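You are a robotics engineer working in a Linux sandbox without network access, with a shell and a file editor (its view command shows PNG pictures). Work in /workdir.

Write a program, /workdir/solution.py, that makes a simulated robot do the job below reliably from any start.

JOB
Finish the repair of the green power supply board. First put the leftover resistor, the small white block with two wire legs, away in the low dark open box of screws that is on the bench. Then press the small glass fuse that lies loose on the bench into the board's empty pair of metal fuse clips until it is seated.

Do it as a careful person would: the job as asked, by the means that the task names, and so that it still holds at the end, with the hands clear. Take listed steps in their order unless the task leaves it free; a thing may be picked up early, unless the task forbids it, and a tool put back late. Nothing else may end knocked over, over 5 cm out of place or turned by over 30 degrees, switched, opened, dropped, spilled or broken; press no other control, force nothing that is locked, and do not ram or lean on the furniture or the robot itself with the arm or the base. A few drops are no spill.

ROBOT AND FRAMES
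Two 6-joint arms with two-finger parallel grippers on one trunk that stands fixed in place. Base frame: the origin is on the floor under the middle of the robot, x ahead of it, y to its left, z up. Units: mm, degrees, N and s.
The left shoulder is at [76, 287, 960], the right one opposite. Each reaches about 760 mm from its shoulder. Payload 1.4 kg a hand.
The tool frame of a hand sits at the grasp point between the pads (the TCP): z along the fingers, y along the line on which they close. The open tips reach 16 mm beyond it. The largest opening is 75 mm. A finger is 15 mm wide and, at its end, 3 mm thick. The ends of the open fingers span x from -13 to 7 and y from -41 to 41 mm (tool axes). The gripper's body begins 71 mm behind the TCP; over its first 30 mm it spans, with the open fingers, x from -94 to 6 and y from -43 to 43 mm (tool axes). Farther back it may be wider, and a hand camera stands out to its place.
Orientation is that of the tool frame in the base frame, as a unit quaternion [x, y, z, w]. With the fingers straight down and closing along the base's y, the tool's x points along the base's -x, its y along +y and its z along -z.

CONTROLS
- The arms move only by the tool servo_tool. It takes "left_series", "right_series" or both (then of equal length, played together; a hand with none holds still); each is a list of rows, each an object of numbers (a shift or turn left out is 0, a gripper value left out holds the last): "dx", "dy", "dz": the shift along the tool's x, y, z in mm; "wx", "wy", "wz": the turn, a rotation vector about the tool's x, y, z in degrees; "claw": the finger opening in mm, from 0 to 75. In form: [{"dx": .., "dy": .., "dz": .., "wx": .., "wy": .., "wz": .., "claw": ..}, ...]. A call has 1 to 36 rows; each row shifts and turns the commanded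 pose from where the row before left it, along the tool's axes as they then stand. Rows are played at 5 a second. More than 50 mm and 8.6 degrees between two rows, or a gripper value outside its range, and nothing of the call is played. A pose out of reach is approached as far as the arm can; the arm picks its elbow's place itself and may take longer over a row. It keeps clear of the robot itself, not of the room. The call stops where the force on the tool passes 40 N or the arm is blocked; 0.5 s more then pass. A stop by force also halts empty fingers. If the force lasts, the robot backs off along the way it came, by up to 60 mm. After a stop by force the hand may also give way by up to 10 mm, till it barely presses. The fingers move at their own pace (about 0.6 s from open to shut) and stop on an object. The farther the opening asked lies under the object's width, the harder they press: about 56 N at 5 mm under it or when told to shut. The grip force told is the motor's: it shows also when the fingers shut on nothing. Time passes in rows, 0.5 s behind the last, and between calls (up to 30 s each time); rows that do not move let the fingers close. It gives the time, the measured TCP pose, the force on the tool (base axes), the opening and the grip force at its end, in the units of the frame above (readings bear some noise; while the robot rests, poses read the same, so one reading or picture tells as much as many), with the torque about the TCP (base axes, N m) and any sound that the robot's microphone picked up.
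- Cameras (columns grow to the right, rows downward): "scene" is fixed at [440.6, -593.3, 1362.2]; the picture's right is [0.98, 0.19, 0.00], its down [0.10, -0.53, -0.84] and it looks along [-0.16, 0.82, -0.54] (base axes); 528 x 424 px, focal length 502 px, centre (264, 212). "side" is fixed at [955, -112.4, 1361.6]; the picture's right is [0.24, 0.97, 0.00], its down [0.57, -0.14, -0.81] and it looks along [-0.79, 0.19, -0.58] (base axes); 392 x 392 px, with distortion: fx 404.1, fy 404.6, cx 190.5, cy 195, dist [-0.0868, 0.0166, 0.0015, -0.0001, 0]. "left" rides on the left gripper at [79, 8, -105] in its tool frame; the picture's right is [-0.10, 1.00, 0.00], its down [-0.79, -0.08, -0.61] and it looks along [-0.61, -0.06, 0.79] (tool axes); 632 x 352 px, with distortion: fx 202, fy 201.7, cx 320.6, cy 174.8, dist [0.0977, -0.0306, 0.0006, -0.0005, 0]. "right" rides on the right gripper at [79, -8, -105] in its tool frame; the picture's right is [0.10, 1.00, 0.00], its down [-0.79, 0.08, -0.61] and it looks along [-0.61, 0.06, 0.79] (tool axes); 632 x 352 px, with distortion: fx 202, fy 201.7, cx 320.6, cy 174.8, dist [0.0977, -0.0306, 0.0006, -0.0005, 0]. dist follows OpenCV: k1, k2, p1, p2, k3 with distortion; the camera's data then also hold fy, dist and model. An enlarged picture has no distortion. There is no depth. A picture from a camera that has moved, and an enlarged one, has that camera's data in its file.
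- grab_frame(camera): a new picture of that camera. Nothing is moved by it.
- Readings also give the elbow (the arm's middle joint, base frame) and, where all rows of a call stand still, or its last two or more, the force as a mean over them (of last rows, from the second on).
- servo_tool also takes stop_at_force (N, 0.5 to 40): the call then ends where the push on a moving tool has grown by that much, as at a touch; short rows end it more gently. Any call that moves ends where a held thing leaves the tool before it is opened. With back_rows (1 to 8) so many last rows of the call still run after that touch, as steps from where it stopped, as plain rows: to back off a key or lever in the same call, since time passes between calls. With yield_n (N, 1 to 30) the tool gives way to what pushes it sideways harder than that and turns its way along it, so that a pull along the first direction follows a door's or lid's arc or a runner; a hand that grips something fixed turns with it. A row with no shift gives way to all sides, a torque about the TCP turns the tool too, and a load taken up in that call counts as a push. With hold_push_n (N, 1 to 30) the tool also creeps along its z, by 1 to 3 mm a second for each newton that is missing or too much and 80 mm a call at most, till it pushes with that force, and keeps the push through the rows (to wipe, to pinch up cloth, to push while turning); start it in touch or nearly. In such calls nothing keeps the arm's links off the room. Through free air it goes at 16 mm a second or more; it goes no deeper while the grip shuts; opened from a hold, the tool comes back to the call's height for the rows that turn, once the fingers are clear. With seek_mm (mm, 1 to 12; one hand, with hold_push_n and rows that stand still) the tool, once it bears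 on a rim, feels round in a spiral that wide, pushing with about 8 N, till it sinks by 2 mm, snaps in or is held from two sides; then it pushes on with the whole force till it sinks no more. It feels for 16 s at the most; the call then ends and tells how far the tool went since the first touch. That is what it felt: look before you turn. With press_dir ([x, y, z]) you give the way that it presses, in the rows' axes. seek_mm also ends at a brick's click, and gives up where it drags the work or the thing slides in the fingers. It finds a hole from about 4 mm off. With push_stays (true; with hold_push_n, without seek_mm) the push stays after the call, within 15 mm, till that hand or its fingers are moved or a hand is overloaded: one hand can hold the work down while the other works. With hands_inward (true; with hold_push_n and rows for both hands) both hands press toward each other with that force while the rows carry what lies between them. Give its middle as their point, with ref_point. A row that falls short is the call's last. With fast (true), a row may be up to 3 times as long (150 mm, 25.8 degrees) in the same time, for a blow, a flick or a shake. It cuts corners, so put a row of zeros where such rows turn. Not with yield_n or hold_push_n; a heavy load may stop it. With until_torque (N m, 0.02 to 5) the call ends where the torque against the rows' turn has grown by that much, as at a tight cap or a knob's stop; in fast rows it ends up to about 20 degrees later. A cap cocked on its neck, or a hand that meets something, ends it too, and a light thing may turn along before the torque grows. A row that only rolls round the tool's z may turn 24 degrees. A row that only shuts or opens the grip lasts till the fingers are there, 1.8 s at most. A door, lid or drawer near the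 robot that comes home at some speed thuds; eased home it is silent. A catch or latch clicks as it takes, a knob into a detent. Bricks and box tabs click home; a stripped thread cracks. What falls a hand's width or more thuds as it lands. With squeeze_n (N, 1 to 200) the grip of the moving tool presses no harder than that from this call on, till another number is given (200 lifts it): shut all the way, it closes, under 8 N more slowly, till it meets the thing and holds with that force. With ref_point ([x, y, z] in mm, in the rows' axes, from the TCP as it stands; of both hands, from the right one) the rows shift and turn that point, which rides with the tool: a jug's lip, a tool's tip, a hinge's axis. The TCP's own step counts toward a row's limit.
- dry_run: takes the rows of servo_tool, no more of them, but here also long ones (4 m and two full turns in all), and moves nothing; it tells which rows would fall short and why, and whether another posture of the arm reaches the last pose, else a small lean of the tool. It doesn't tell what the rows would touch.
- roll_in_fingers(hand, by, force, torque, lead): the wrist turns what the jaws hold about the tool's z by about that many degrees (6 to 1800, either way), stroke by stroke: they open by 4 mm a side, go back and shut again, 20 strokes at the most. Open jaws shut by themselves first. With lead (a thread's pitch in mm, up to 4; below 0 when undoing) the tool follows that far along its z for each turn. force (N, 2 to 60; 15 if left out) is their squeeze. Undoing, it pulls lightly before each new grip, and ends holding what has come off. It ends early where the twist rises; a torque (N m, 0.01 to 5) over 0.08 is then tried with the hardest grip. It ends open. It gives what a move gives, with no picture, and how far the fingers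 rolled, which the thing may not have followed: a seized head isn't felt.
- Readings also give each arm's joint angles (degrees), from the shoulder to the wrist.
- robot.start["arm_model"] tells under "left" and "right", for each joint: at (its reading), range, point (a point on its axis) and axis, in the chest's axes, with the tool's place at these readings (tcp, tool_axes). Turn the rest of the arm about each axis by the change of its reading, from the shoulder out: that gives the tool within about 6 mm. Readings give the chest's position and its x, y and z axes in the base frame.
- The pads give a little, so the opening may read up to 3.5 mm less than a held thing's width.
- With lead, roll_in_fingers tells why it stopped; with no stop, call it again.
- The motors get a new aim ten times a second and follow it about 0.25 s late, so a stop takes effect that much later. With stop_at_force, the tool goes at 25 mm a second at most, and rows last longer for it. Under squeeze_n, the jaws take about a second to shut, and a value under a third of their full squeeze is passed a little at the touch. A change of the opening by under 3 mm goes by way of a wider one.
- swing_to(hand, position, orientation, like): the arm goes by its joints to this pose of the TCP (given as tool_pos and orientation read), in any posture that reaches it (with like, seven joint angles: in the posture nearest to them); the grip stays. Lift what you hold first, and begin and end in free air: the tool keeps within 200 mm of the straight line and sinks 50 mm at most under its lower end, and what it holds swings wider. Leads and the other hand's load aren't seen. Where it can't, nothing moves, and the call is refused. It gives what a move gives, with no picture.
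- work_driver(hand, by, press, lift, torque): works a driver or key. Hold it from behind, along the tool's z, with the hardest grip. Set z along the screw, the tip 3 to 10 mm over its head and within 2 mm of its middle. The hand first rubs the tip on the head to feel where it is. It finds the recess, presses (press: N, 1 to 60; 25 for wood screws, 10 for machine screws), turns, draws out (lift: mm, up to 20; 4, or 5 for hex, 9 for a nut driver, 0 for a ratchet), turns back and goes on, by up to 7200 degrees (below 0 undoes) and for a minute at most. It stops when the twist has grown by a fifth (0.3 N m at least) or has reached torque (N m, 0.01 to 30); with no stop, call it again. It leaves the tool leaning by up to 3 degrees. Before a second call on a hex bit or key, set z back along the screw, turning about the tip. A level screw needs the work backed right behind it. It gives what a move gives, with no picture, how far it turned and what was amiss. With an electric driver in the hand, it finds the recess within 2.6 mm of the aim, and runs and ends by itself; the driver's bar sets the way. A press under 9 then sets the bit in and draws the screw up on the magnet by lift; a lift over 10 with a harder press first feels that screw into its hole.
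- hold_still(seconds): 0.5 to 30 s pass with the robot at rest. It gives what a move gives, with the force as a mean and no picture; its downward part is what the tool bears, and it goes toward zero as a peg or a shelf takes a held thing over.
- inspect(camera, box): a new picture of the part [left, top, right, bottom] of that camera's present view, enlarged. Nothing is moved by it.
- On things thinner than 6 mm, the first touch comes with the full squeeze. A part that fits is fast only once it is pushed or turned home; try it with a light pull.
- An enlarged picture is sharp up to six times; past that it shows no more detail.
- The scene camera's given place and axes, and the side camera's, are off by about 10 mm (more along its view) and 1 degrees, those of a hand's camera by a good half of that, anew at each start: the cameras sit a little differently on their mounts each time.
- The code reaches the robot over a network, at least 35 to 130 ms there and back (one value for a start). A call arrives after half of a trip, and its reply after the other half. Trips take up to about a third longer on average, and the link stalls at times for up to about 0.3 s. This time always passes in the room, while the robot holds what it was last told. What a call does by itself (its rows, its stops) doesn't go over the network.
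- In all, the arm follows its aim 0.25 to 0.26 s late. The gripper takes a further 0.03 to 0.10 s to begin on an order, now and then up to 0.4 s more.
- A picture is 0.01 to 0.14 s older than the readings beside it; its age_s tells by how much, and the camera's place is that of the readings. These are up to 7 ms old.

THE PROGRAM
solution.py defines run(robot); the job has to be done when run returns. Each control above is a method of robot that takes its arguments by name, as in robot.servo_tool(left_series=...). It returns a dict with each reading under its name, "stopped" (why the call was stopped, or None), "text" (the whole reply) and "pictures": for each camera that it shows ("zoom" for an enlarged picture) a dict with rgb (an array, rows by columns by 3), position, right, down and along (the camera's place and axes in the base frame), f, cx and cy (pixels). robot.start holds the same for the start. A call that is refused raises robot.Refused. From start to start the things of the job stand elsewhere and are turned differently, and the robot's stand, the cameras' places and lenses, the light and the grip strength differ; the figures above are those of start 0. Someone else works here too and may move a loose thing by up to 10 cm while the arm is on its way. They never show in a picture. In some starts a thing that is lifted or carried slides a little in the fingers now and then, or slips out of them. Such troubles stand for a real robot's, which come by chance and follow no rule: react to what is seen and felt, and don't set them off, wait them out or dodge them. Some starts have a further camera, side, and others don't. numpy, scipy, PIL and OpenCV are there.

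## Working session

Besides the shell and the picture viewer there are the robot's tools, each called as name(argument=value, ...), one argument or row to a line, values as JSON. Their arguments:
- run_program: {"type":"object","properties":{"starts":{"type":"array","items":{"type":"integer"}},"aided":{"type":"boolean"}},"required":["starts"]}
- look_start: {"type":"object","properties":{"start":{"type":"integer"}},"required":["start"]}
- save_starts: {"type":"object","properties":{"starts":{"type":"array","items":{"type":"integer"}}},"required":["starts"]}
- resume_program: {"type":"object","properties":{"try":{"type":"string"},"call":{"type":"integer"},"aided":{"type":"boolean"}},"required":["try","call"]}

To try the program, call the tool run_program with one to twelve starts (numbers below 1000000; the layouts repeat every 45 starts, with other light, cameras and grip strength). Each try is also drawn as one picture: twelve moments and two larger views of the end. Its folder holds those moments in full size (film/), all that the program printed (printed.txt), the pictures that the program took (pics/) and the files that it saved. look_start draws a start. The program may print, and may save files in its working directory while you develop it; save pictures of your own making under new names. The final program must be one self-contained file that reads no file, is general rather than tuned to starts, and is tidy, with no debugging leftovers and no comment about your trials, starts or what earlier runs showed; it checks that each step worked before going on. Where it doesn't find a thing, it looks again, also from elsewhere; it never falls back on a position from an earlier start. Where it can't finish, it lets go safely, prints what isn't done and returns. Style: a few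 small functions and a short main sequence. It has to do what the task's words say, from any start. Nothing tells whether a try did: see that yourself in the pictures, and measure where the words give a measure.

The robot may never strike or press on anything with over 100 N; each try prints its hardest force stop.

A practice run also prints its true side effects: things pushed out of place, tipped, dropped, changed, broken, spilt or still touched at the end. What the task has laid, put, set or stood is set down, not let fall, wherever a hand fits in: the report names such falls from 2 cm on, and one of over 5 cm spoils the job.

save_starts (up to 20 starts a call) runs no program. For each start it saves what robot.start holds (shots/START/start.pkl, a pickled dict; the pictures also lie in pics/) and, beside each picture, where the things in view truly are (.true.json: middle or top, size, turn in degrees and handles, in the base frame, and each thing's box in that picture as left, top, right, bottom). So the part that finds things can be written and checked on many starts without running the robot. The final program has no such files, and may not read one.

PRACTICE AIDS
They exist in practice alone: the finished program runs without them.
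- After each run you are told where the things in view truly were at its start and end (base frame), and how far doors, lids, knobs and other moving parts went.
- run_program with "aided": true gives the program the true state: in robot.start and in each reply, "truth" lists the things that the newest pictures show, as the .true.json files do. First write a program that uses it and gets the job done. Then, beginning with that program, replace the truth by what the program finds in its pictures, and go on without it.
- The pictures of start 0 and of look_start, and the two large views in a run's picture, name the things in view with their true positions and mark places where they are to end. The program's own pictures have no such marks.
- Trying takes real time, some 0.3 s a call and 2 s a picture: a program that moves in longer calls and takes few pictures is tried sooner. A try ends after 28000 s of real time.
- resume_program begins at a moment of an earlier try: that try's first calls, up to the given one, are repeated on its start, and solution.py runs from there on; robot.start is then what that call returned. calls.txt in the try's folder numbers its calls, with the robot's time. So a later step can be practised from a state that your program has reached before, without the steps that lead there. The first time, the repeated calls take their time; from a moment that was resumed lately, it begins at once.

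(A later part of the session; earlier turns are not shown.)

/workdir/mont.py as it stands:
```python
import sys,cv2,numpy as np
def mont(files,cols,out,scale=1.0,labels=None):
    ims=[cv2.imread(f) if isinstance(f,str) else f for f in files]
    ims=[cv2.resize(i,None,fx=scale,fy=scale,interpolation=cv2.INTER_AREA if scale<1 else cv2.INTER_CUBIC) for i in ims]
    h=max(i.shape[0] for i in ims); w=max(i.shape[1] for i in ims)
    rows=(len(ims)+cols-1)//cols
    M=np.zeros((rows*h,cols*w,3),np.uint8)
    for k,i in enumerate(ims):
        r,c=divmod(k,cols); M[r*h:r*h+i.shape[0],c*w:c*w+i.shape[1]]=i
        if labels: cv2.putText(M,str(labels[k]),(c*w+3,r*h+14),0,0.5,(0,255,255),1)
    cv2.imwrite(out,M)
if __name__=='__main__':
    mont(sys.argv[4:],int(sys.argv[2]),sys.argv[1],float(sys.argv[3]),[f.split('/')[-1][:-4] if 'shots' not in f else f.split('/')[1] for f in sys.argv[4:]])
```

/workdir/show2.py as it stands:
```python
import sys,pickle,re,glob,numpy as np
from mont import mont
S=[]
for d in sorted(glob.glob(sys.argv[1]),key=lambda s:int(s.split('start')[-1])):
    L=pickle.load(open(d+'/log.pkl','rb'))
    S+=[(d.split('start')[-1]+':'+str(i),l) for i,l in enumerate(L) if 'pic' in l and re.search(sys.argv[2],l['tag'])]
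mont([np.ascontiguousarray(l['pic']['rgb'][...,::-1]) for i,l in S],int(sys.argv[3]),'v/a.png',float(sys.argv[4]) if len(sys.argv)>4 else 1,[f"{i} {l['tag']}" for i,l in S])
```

View /workdir/v/b.png

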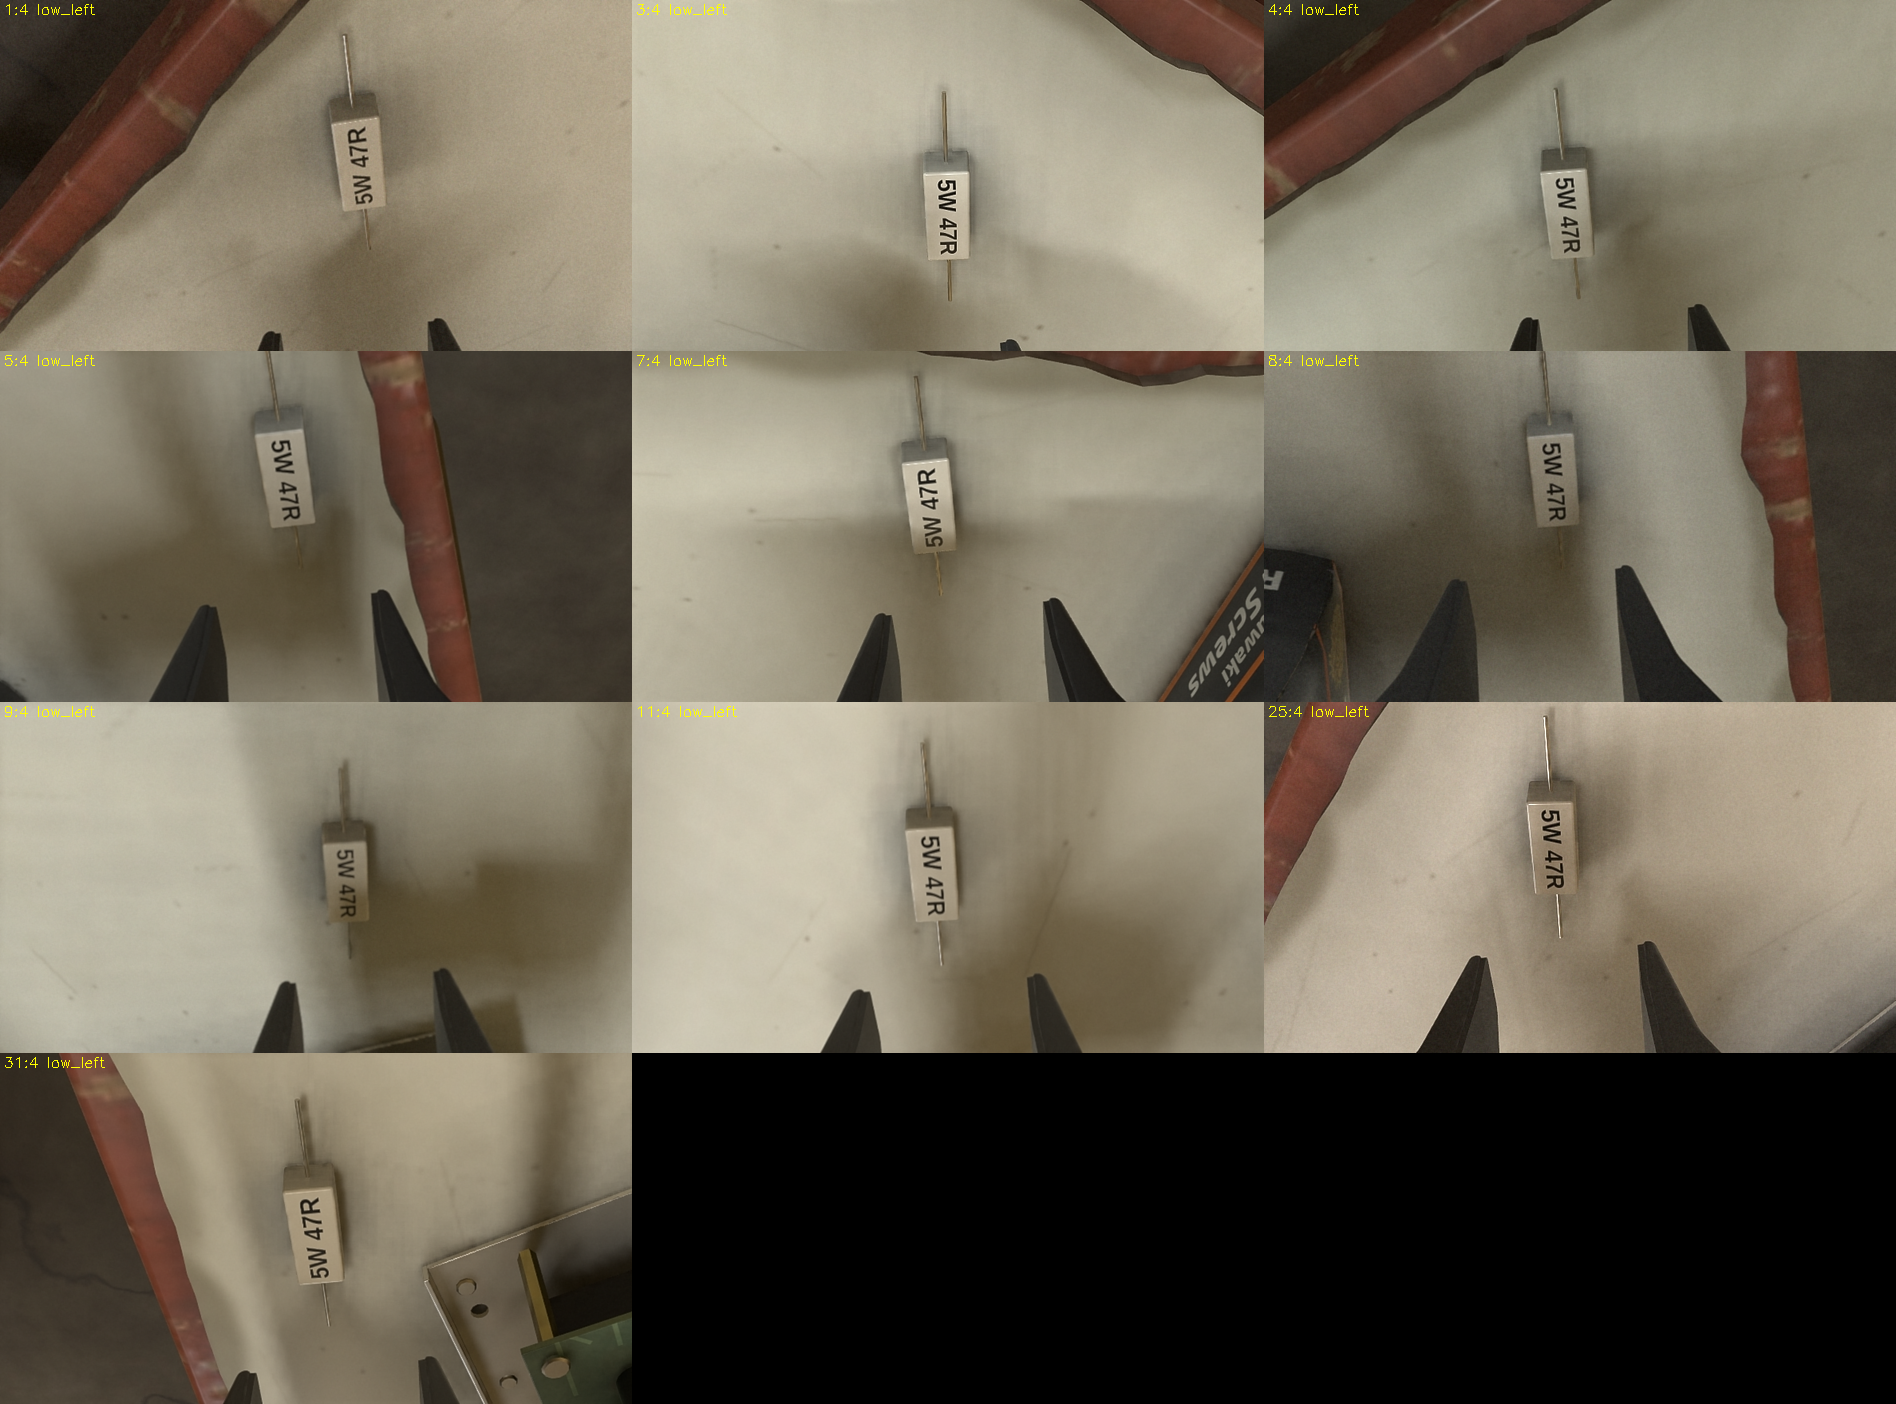

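View /workdir/v/a.png

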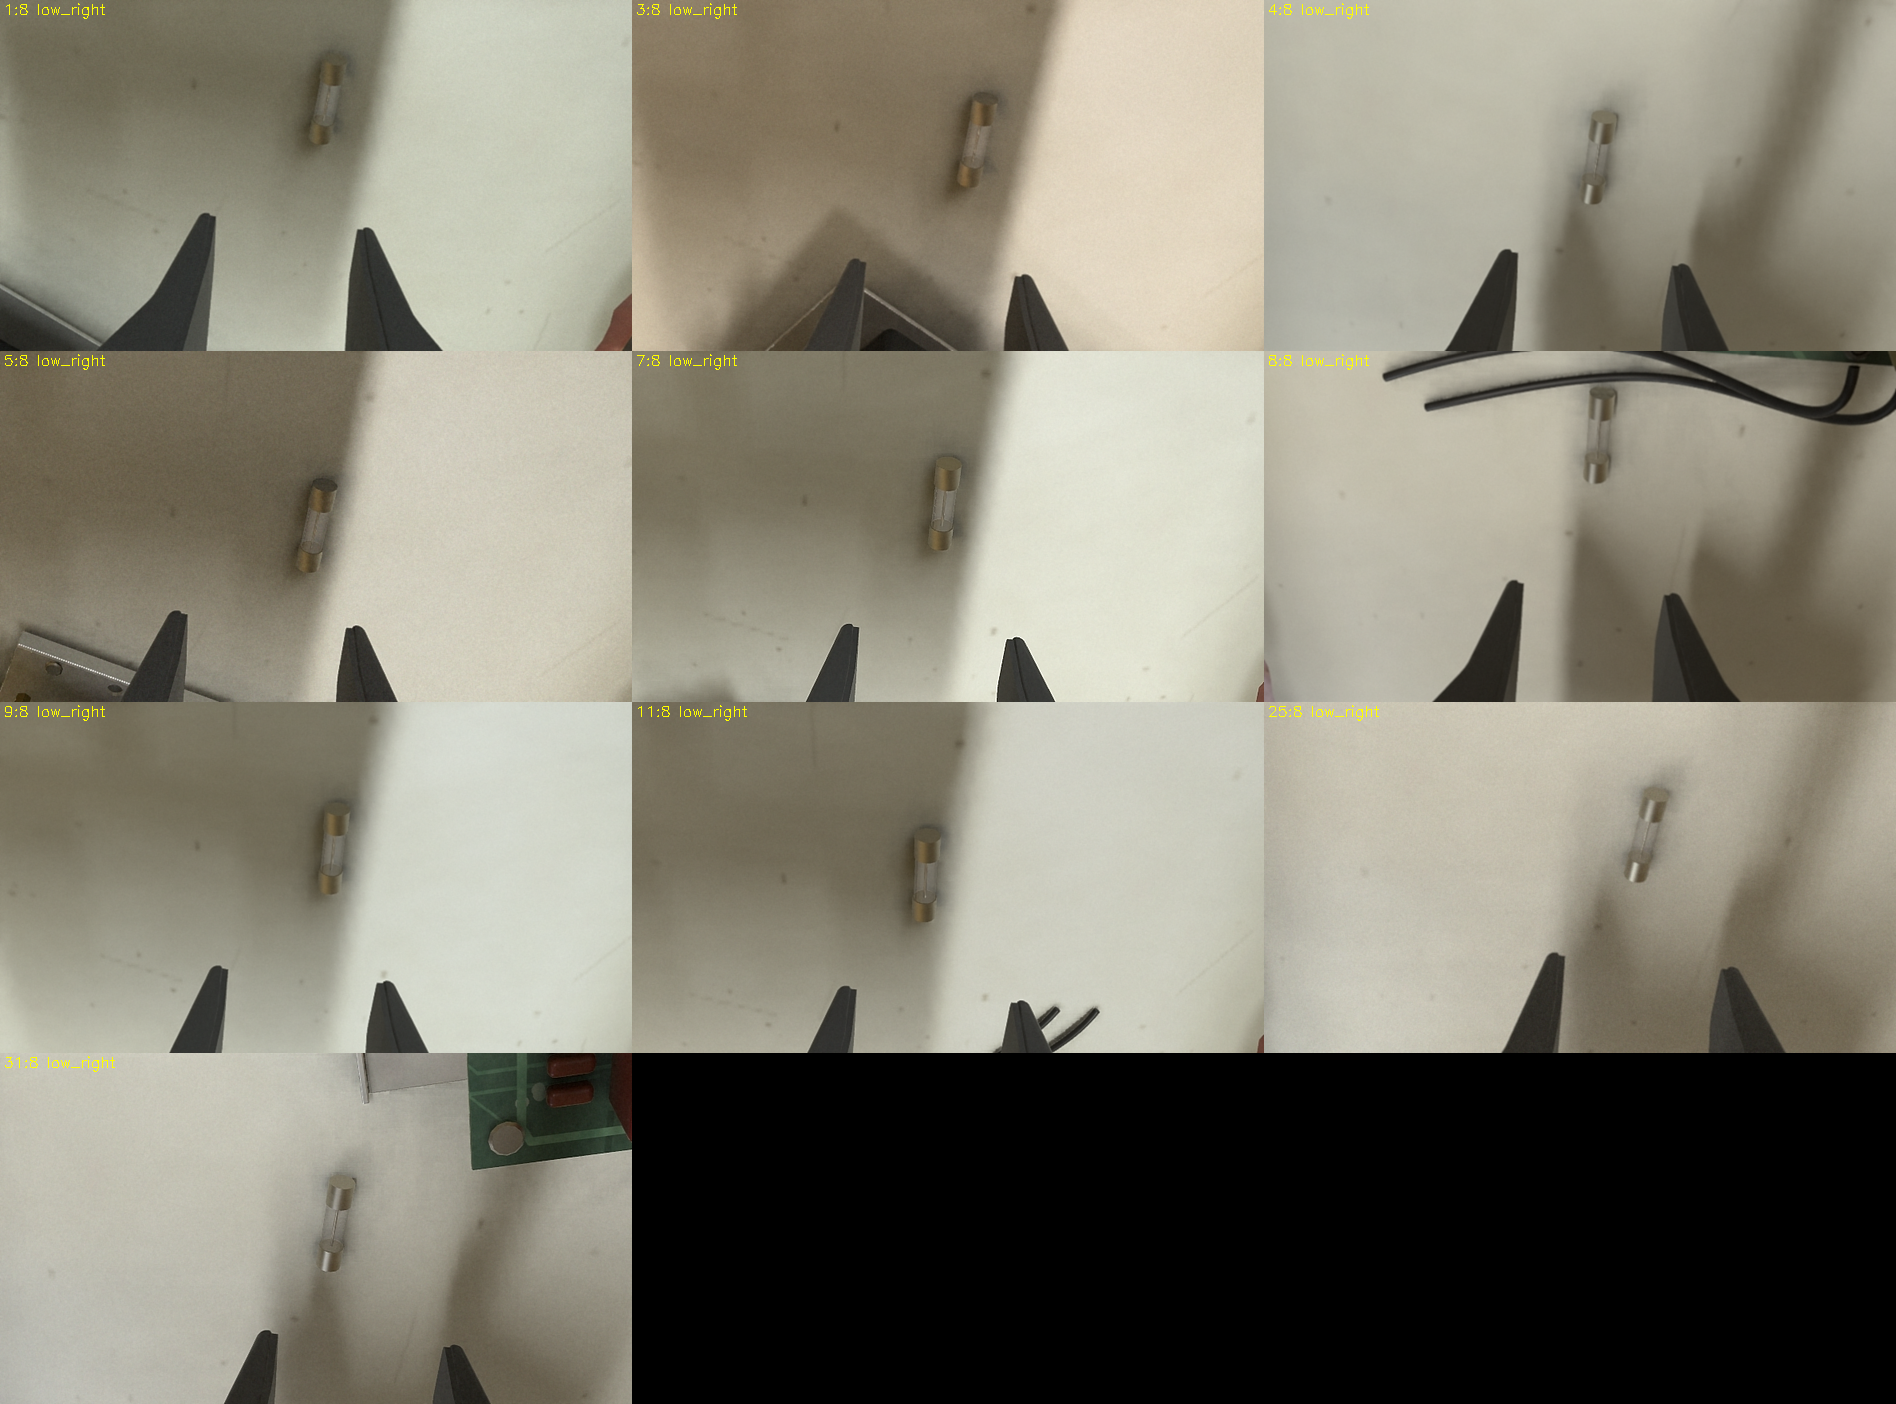

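```bash
cd /workdir; python show2.py 'runs/010_*' '^box' 3 1; cp v/a.png v/b.png; python show2.py 'runs/010_*' 'high_right' 3 1; cp v/a.png v/c.png;  python show2.py 'runs/010_*' '^board' 3 1
```

```text
(no output)
```

View /workdir/v/b.png

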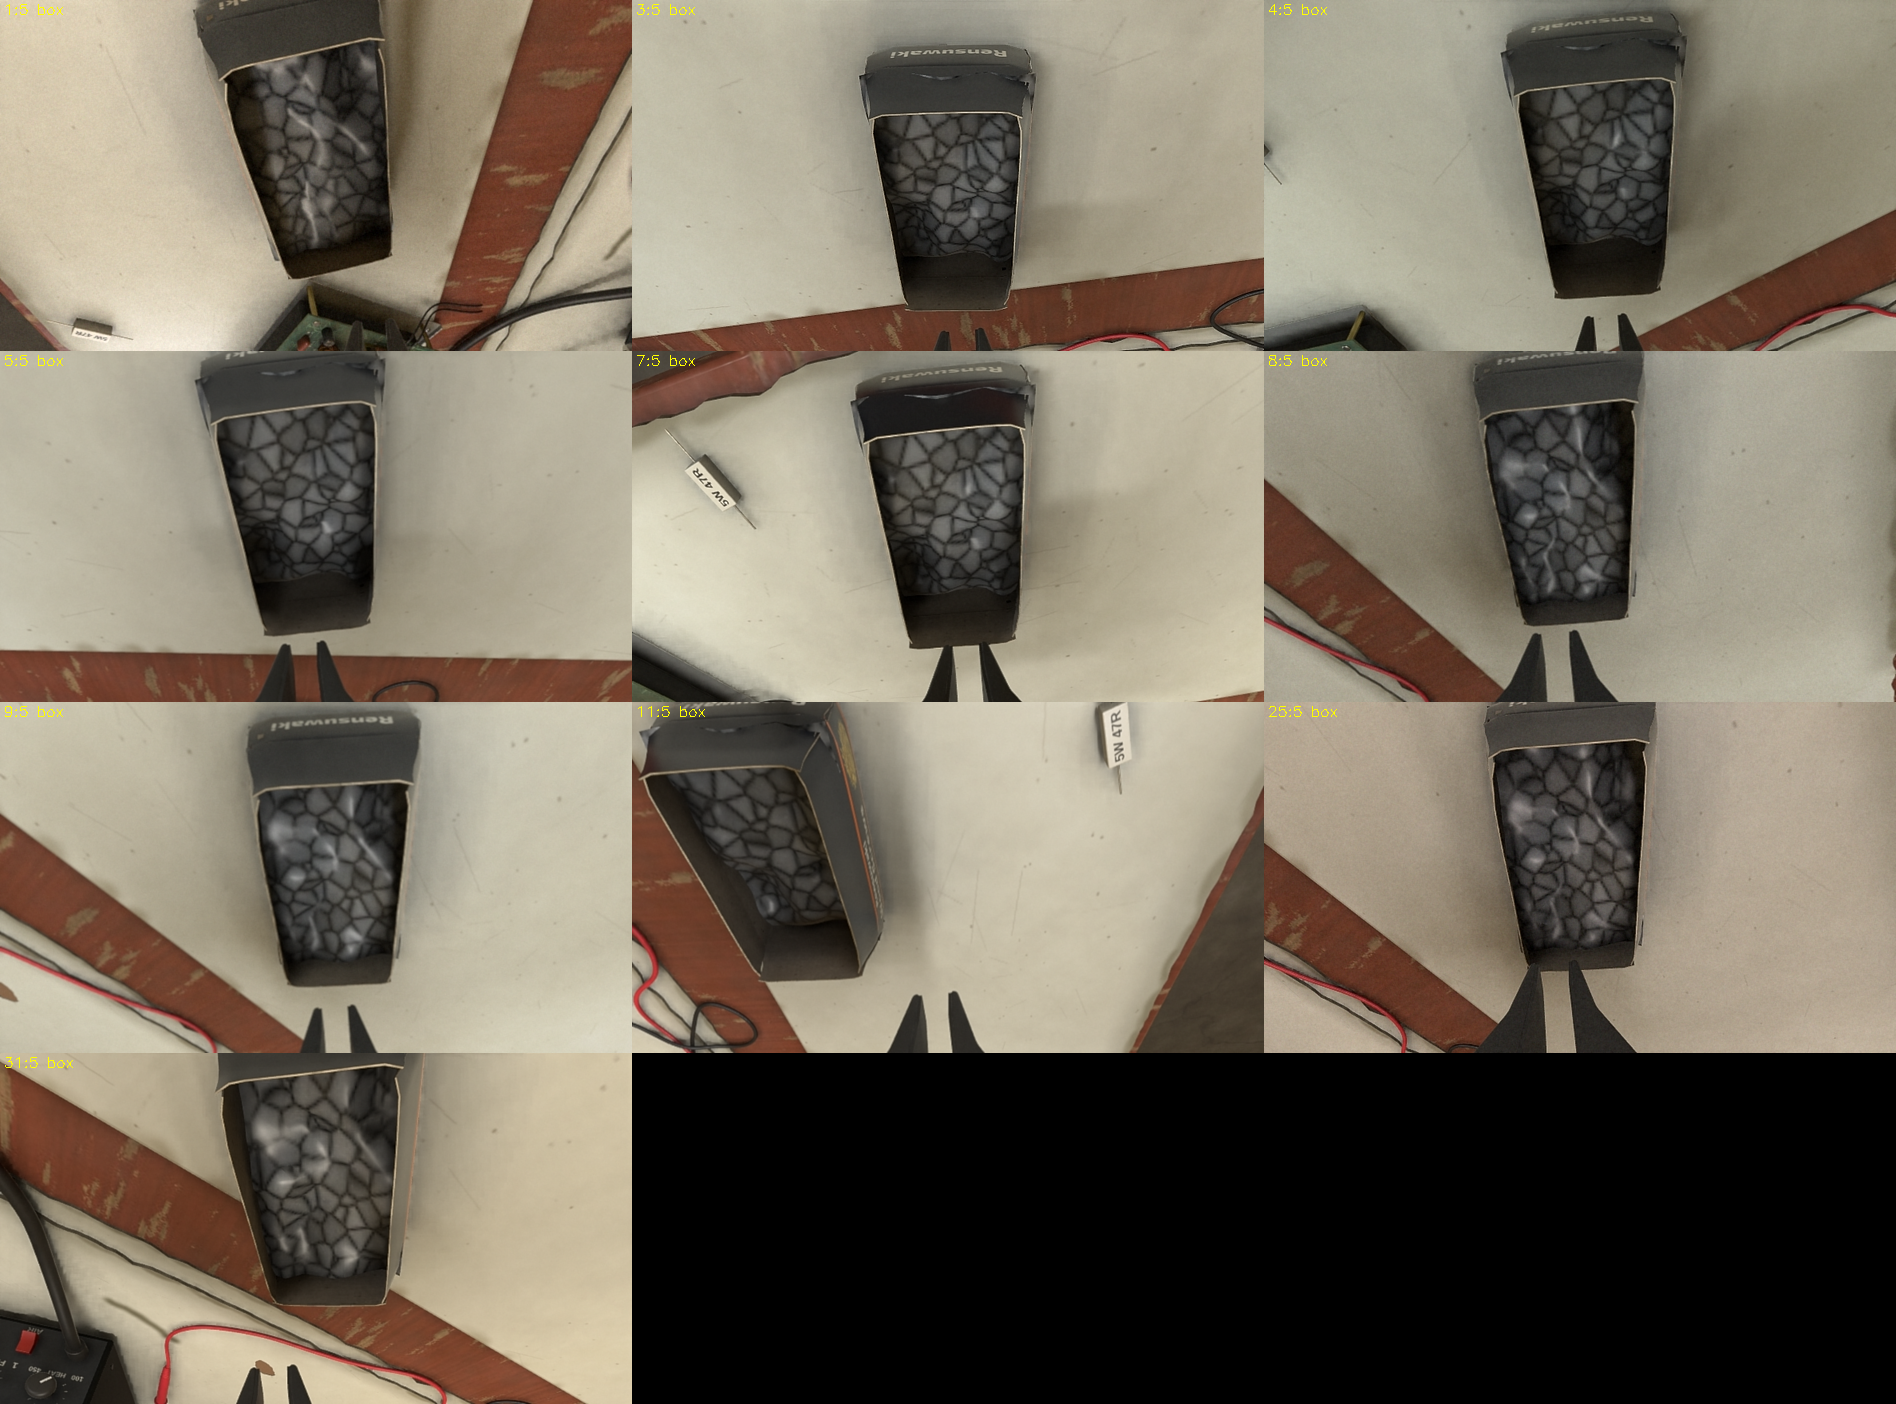

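View /workdir/v/a.png

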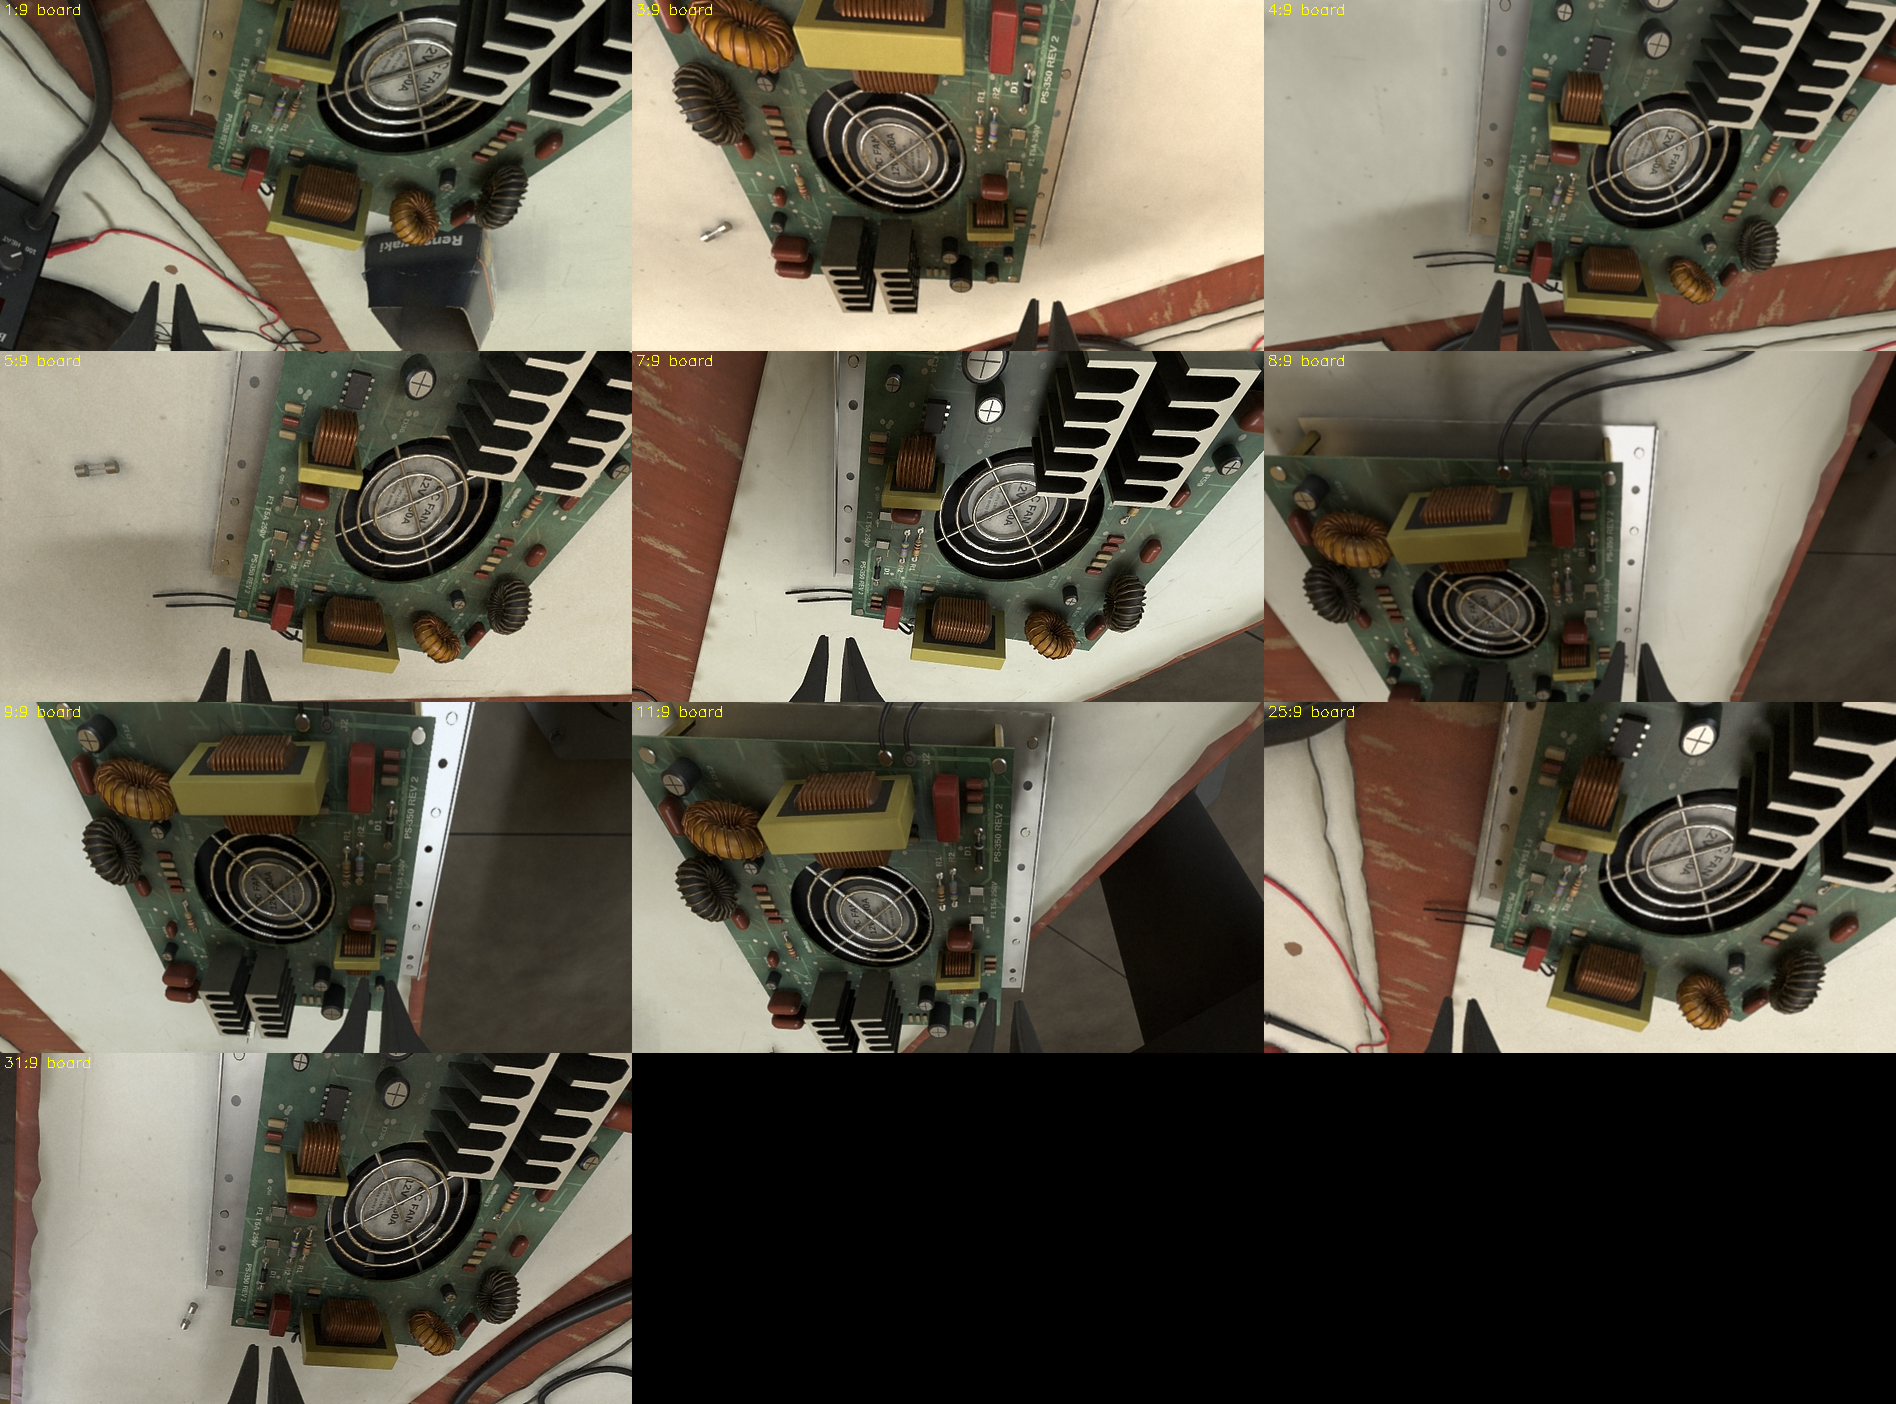

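```bash
cd /workdir; ls runs/009_start0; head -c 7000 runs/009_start0/printed.txt; python - <<'E'
import pickle
L=pickle.load(open('runs/010_start1/log.pkl','rb'))
for t in L[4]['truth']: print(t)
s=pickle.load(open('shots/0/start.pkl','rb'))
print(s['arm_model']['right'])
E
```

```text
calls.txt
film
film.png
log.pkl
pics
printed.txt
solution.py
go [ 250.  450. 1000.] err [-1.5  2.3 -0.5] [0.46 0.46 0.  ] F [3.3 0.3 2.2] w 75.0 q [-33.   2.   0.  99.  80.  91. -33.] None t 2.8
go [500.07 -55.24 870.  ] err [0.63 2.34 5.1 ] [-0.   -0.54 -0.03] F [-11.5  -5.6  -2.2] w 6.1 q [ 29.  53.   0.  50.  61.  88. -10.] None t 5.2
s cmd [0. 0. 0.] read [0.63 2.34 5.1 ] true [ -2.24 -14.77   7.58] rot [-0.   -0.54 -0.03] [-1.39  2.21  2.51] 32 F [-11.5  -5.6  -2.2]
h cmd [0. 0. 0.] read [0.83 2.14 5.1 ] true [ -2.07 -14.97   7.46] rot [-0.   -0.54 -0.03] [-1.37  2.22  2.54] 32 F [-5.5 -2.5 -0.5]
z cmd [ 0.  0. -2.] read [2.03 2.34 3.6 ] true [ -0.73 -14.49   6.12] rot [ 0.13 -0.85 -0.15] [-1.24  1.88  2.42] 32 F [-2.9 -0.9  0.8]
z cmd [ 0.  0. -4.] read [1.83 2.24 1.8 ] true [ -0.95 -14.72   3.99] rot [ 0.09 -0.75 -0.15] [-1.31  2.    2.43] 32 F [1.1 0.4 1.4]
z cmd [ 0.  0. -6.] read [ 1.03  1.94 -1.7 ] true [ -1.95 -15.02   0.39] rot [-0.   -0.54 -0.03] [-1.38  2.23  2.53] 31 F [1.  1.3 1.8]
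z cmd [ 0.  0. -8.] read [ 1.53  2.24 -2.9 ] true [ -1.17 -14.78  -0.46] rot [ 0.05 -0.64 -0.14] [-1.32  2.11  2.43] 31 F [7.5 4.3 2.2]
z cmd [ 0.  0. -6.] read [ 0.83  1.44 -4.6 ] true [ -2.2  -15.45  -2.42] rot [-0.04 -0.43 -0.02] [-1.39  2.33  2.56] 30 F [-1.8 -1.3  1.2]
z cmd [ 0.  0. -4.] read [ 0.03  1.04 -4.8 ] true [ -2.73 -16.03  -2.82] rot [-0.23 -0.24 -0.07] [-1.6   2.53  2.51] 30 F [-2.6 -2.3 -2. ]
z cmd [ 0.  0. -2.] read [-0.37  0.74 -4.6 ] true [ -3.16 -16.35  -2.78] rot [-0.22 -0.24 -0.17] [-1.58  2.55  2.4 ] 30 F [-1.8 -0.6 -1. ]
z cmd [0. 0. 0.] read [-0.67  0.24 -3.2 ] true [ -3.47 -16.96  -1.44] rot [-0.27 -0.13 -0.06] [-1.63  2.63  2.5 ] 30 F [-2.  -0.8 -1.5]
z cmd [0. 0. 2.] read [-1.07  0.14 -1.2 ] true [ -3.78 -16.82   0.95] rot [-0.2   0.01 -0.04] [-1.54  2.8   2.53] 30 F [-4.2 -0.2 -1.4]
z cmd [0. 0. 4.] read [-1.37 -0.26 -0.1 ] true [ -4.13 -17.18   1.94] rot [-0.35  0.08 -0.05] [-1.71  2.87  2.51] 30 F [-2.7 -1.5 -1.2]
z cmd [0. 0. 6.] read [-0.17  0.64  5.1 ] true [ -2.91 -16.53   7.21] rot [-0.23 -0.24 -0.07] [-1.6   2.53  2.48] 32 F [-6.2 -3.3 -2.4]
z cmd [0. 0. 8.] read [-1.17  0.24  5.5 ] true [ -3.77 -16.9    7.42] rot [-0.31 -0.03 -0.06] [-1.67  2.78  2.47] 32 F [-2.7 -2.2 -0.4]
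z cmd [0. 0. 6.] read [-0.37  0.34  5.7 ] true [ -3.15 -16.77   7.89] rot [-0.23 -0.24 -0.07] [-1.6   2.56  2.49] 32 F [4.3 3.4 1.3]
z cmd [0. 0. 4.] read [0.03 0.84 5.2 ] true [ -2.86 -16.46   7.47] rot [-0.19 -0.35 -0.07] [-1.56  2.45  2.47] 32 F [9.5 5.1 2.3]
z cmd [0. 0. 2.] read [-0.77  0.24  1.2 ] true [ -3.55 -16.82   3.18] rot [-0.16 -0.1  -0.05] [-1.56  2.72  2.51] 31 F [3.5 2.8 1.6]
z cmd [0. 0. 0.] read [-1.67 -0.16 -2.4 ] true [ -4.37 -17.31  -0.14] rot [-0.39  0.19 -0.05] [-1.76  2.97  2.5 ] 30 F [5.1 3.7 1.5]
x cmd [-2.  0.  0.] read [-3.17 -0.36 -5.  ] true [ -5.89 -18.09  -3.02] rot [-0.5   0.51 -0.03] [-1.89  3.36  2.48] 30 F [7.6 4.4 1.2]
x cmd [-4.  0.  0.] read [-5.77 -1.26 -7.  ] true [ -8.12 -19.15  -5.1 ] rot [-0.61  0.47 -0.05] [-2.    3.28  2.43] 28 F [7.  2.9 1. ]
x cmd [-6.  0.  0.] read [-7.07 -1.66 -7.  ] true [ -9.24 -20.12  -4.7 ] rot [-0.61  0.47 -0.05] [-1.98  3.23  2.39] 28 F [ 0.1  0.2 -0.6]
x cmd [-8.  0.  0.] read [-7.97 -1.46 -6.4 ] true [-10.   -20.08  -4.46] rot [-0.56  0.61  0.08] [-1.93  3.43  2.46] 27 F [7.4 3.1 0.3]
x cmd [-6.  0.  0.] read [-7.47 -2.26 -6.4 ] true [ -9.76 -20.28  -4.44] rot [-0.65  0.59 -0.08] [-2.    3.38  2.38] 27 F [ 4.1  1.4 -1.4]
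x cmd [-4.  0.  0.] read [-5.27 -1.26 -3.1 ] true [ -7.51 -19.1   -1.  ] rot [-0.31 -0.03 -0.06] [-1.65  2.7   2.43] 28 F [-3.8 -2.8 -2. ]
x cmd [-2.  0.  0.] read [-2.17 -0.36  1.3 ] true [ -4.84 -17.3    3.48] rot [ 0.1  -0.5  -0.02] [-1.26  2.23  2.53] 31 F [-4.6 -2.6 -1.7]
x cmd [0. 0. 0.] read [-0.17  0.24  4.5 ] true [ -3.17 -16.67   6.87] rot [ 0.24 -0.81 -0.14] [-1.18  1.89  2.46] 32 F [-6.4 -3.2 -0.6]
x cmd [2. 0. 0.] read [1.93 0.44 3.2 ] true [ -1.04 -16.48   5.46] rot [ 0.09 -0.75 -0.15] [-1.29  1.98  2.42] 32 F [-7.7 -3.4 -1.7]
x cmd [4. 0. 0.] read [4.63 0.64 4.3 ] true [  1.83 -16.01   6.64] rot [ 0.17 -0.96 -0.16] [-1.18  1.78  2.44] 32 F [-7.3 -3.9 -0.4]
x cmd [6. 0. 0.] read [6.53 0.54 4.2 ] true [  3.49 -16.14   6.49] rot [ 0.13 -0.85 -0.15] [-1.21  1.9   2.42] 32 F [-9.7 -5.2 -2.2]
x cmd [8. 0. 0.] read [9.13 0.94 4.7 ] true [  6.13 -15.71   6.61] rot [ 0.17 -0.96 -0.16] [-1.22  1.82  2.43] 33 F [-0.1  1.3  1. ]
x cmd [6. 0. 0.] read [7.73 1.54 3.6 ] true [  5.25 -16.19   5.51] rot [-0.07 -0.68 -0.05] [-1.45  2.11  2.47] 33 F [6.9 3.7 1.6]
x cmd [4. 0. 0.] read [ 4.53 -0.76 -2.4 ] true [  1.7  -18.33  -0.74] rot [-0.49  0.15 -0.06] [-1.89  3.04  2.49] 33 F [9.1 4.4 1. ]
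x cmd [2. 0. 0.] read [ 1.63 -1.86 -7.4 ] true [ -0.94 -19.83  -5.59] rot [-0.71  0.69  0.03] [-2.06  3.56  2.54] 32 F [7.3 5.1 0.3]
x cmd [0. 0. 0.] read [ 0.33 -1.86 -5.5 ] true [ -1.53 -20.62  -3.75] rot [-0.62  0.46  0.06] [-1.98  3.34  2.46] 32 F [8.8 4.9 2. ]
y cmd [ 0. -2.  0.] read [-1.27 -3.16 -6.2 ] true [ -3.83 -20.87  -4.2 ] rot [-0.65  0.59 -0.08] [-1.99  3.41  2.41] 30 F [-1.4 -0.7 -0.9]
y cmd [ 0. -4.  0.] read [-1.37 -4.36 -6.8 ] true [ -4.17 -21.31  -5.11] rot [-0.64  0.59 -0.19] [-1.98  3.42  2.37] 30 F [7.2 4.5 0.6]
y cmd [ 0. -6.  0.] read [-1.07 -5.56 -7.5 ] true [ -4.19 -22.44  -5.64] rot [-0.64  0.59 -0.19] [-1.92  3.44  2.39] 30 F [ 6.4  4.4 -0.1]
y cmd [ 0. -8.  0.] read [-1.17 -7.66 -6.  ] true [ -4.07 -24.63  -4.14] rot [-0.71  0.45 -0.21] [-2.03  3.27  2.38] 31 F [ 5.7  3.2 -0.4]
y cmd [ 0. -6.  0.] read [-1.27 -7.46 -6.1 ] true [ -4.03 -24.67  -4.08] rot [-0.71  0.45 -0.21] [-2.03  3.26  2.36] 31 F [4.3 2.4 0.4]
y cmd [ 0. -4.  0.] read [-1.37 -6.16 -4.8 ] true [ -3.89 -24.04  -2.99] rot [-0.57  0.36 -0.05] [-1.88  3.17  2.41] 31 F [ 5.2  2.9 -0.9]
y cmd [ 0. -2.  0.] read [-0.17 -5.16 -3.2 ] true [ -1.98 -23.74  -0.81] rot [-0.47  0.04  0.04] [-1.78  2.78  2.43] 31 F [-9.3 -4.8 -1.8]
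y cmd [0. 0. 0.] read [ 2.23 -2.76  2.  ] true [  0.63 -21.86   4.34] rot [ 0.02 -0.65  0.07] [-1.31  2.12  2.42] 31 F [-4.5 -3.3 -0.8]
y cmd [0. 2. 0.] read [ 3.03 -0.66  3.6 ] true [  1.42 -20.15   6.42] rot [ 0.21 -0.84  0.11] [-1.14  1.88  2.45] 32 F [-11.7  -6.9  -1.8]
y cmd [0. 4. 0.] read [2.53 1.74 4.7 ] true [  0.99 -17.76   6.78] rot [ 0.21 -0.84  0.11] [-1.11  1.9   2.43] 32 F [-1.9 -1.9 -0.5]
y cmd [0. 6. 0.] read [2.53 3.04 4.5 ] true [  0.95 -16.46   6.8 ] rot [ 0.28 -0.69  0.13] [-1.08  2.05  2.48] 32 F [-7.2 -3.6 -1.1]
y cmd [0. 8. 0.] read [2.63 5.34 4.7 ] true [  0.93 -14.02   6.63] rot [ 0.32 -0.8   0.13] [-1.03  2.    2.47] 32 F [3.6 0.8 1.4]
y cmd [0. 6. 0.] read [2.73 5.14 4.4 ] true [  0.91 -13.97   6.58] rot [ 0.32 -0.8   0.13] [-1.04  1.98  2.48] 32 F [-0.4 -0.1  1.9]
y cmd [0. 4. 0.] read [1.43 3.04 1.1 ] true [ -0.81 -15.2    3.09] rot [ 0.05 -0.4   0.1 ] [-1.35  2.41  2.55] 32 F [3.6 1.9 1.3]
y cmd [0. 2. 0.] read [ 0.53  1.94 -0.3 ] true [ -2.01 -16.06   1.75] rot [-0.17 -0.11  0.1 ] [-1.54  2.69  2.58] 32 F [3.9 2.5 0.7]
y cmd [0. 0. 0.] read [-0.97  0.24 -4.  ] true [ -3.95 -16.91  -1.97] rot [-0.42  0.29 -0.{'name': 'power resistor', 'centre': [424.0, 61.0, 784.0], 'size': [54.0, 10.0, 9.0], 'yaw': 142.0, 'tilt': 0, 'foot_top_z': [780.0, 789.0]}
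{'name': 'box of wood screws', 'centre': [579.0, 188.0, 806.0], 'size': [112.0, 72.0, 52.0], 'yaw': -82.0, 'tilt': 0, 'foot_top_z': [780.0, 832.0]}
{'name': 'power supply board', 'centre': [587.0, -22.0, 813.0], 'size': [152.0, 146.0, 67.0], 'yaw': 55.0, 'tilt': 0, 'foot_top_z': [780.0, 847.0]}
{'name': 'fan rotor', 'centre': [582.0, -18.0, 797.0], 'moves': 'turns', 'axis': [0.0, 0.0, 1.0], 'pivot': [582.0, -18.0, 796.0], 'now': -0.0, 'shut_open': [0.0, 360.0]}
{'name': 'glass fuse', 'centre': [490.0, -180.0, 783.0], 'size': [20.0, 5.0, 5.0], 'yaw': -90.0, 'tilt': 0, 'foot_top_z': [780.0, 785.0]}
{'name': 'board wire', 'centre': [680.0, 29.0, 790.0], 'corners': [[728.0, 12.0, 776.0], [646.0, 38.0, 815.0], [640.0, 32.0, 817.0], [728.0, 12.0, 776.0]], 'top_z': 817.0}
{'name': 'board wire', 'centre': [684.0, 21.0, 790.0], 'corners': [[730.0, 3.0, 776.0], [653.0, 33.0, 815.0], [647.0, 27.0, 817.0], [730.0, 3.0, 776.0]], 'top_z': 817.0}
{'name': 'left bench drawer', 'centre': [581.0, 335.0, 666.0], 'handles': [[385.0, 335.0, 688.0]], 'moves': 'slides', 'axis': [-1.0, 0.0, 0.0], 'now': 0.0, 'shut_open': [0.0, 300.0]}
{'name': 'air gun hose', 'centre': [777.0, -106.0, 811.0], 'corners': [[899.0, -125.0, 896.0], [863.0, 45.0, 808.0], [706.0, -80.0, 782.0], [748.0, -220.0, 791.0]], 'top_z': 896.0}
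{'name': 'air heat knob', 'centre': [866.0, 36.0, 848.0], 'handles': [[864.0, 35.0, 848.0]], 'moves': 'turns', 'axis': [0.94, 0.35, 0.0], 'pivot': [877.0, 40.0, 848.0], 'now': 0.0, 'shut_open': [0.0, 270.0]}
{'at': [42.71, 14.94, 0.0, 77.65, 87.04, 89.52, 42.61], 'range': [[-148.0, 173.0], [-88.0, 118.0], [0.0, 0.0], [2.0, 175.0], [-88.0, 88.0], [2.0, 178.0], [-118.0, 118.0]], 'point': [[60.0, -300.0, -40.9], [74.7, -286.4, 0.0], [74.7, -286.4, 0.0], [124.7, -240.3, 255.1], [306.5, -72.4, 303.9], [335.9, -45.3, 230.2], [306.9, -71.7, 194.6]], 'axis': [[0.0, 0.0, 1.0], [-0.6783, 0.7348, 0.0], [0.0, 0.0, 0.0], [-0.6783, 0.7348, 0.0], [-0.6783, 0.7348, 0.0], [-0.7348, -0.6782, -0.0064], [-0.001, 0.0105, -0.9999]], 'slides': [False, False, False, False, False, False, False], 'tcp': [262.7, -70.4, 63.7], 'tool_axes': [[-1.0, -0.0018, 0.001], [-0.0018, 0.9999, 0.0105], [-0.001, 0.0105, -0.9999]]}
```

```bash
cd /workdir; tail -c +7001 runs/009_start0/printed.txt | cut -c1-200; sed -n '/^def run/,$p' runs/009_start0/solution.py; python - <<'E'
import pickle
L=pickle.load(open('runs/010_start1/log.pkl','rb'))
print({k:v for k,v in L[4]['pic'].items() if k!='rgb'})
E
python -c "import matplotlib; print(matplotlib.__version__)"
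```

```text
04] [-1.77  3.15  2.51] 30 F [5.5 3.5 0.5]
def run(robot):
    b=truth(robot.start,'power supply board'); c=np.array(b['centre'],float); B=rz(b['yaw'])
    c[2]=815
    clip=c+B@[14.6,-46.5,0]
    A=Arm(robot,'right'); L=Arm(robot,'left')
    L.travel([250,450,1000],DOWN)
    R=B@DOWN@ry(-15)
    P=clip+[0,0,55]
    A.travel(P,R,claw=6)
    G=frame(B,clip)
    cmd=P.copy()
    def rec(tag):
        nonlocal G
        z=A.zoom(clip+B@[0,15,0],2.2,tag)
        r=board_pose(z,inv(campose(z))@G,10,30)
        if r is None: print('lost');return
        G=campose(z)@r[0]
        tool=inv(r[0])@inv(campose(z))@frame(A.R,A.p)
        print(tag,'cmd',cmd-P,'read',A.p-P,'true',B@tool[:3,3]+clip-P,'rot',rv(A.R@R.T),rv(B@tool[:3,:3]@R.T),r[1],'F',A.F)
        LOG[-1].update(cmd=cmd.copy(),tool=tool)
    rec('s')
    robot.hold_still(seconds=3);A.servo([{}]);rec('h')
    for ax in (2,0,1):
        for sg in (-1,1,1,-1):
            for k in range(4):
                d=np.zeros(3);d[ax]=sg*2;cmd+=d;d=R.T@d
                A.servo([dict(dx=d[0],dy=d[1],dz=d[2])]);rec('xyz'[ax])
    save()
{'position': array([355.3, 123.4, 933.8]), 'right': array([0.6915, 0.7221, 0.0179]), 'down': array([ 0.4732, -0.4716,  0.7441]), 'along': array([ 0.5458, -0.5061, -0.6679]), 'f': 819.4, 'cx': 313.9, 'cy': 380.4, 'age_s': 0.035}Traceback (most recent call last):
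  File "<string>", line 1, in <module>
    import matplotlib; print(matplotlib.__version__)
    ^^^^^^^^^^^^^^^^^
ModuleNotFoundError: No module named 'matplotlib'
```

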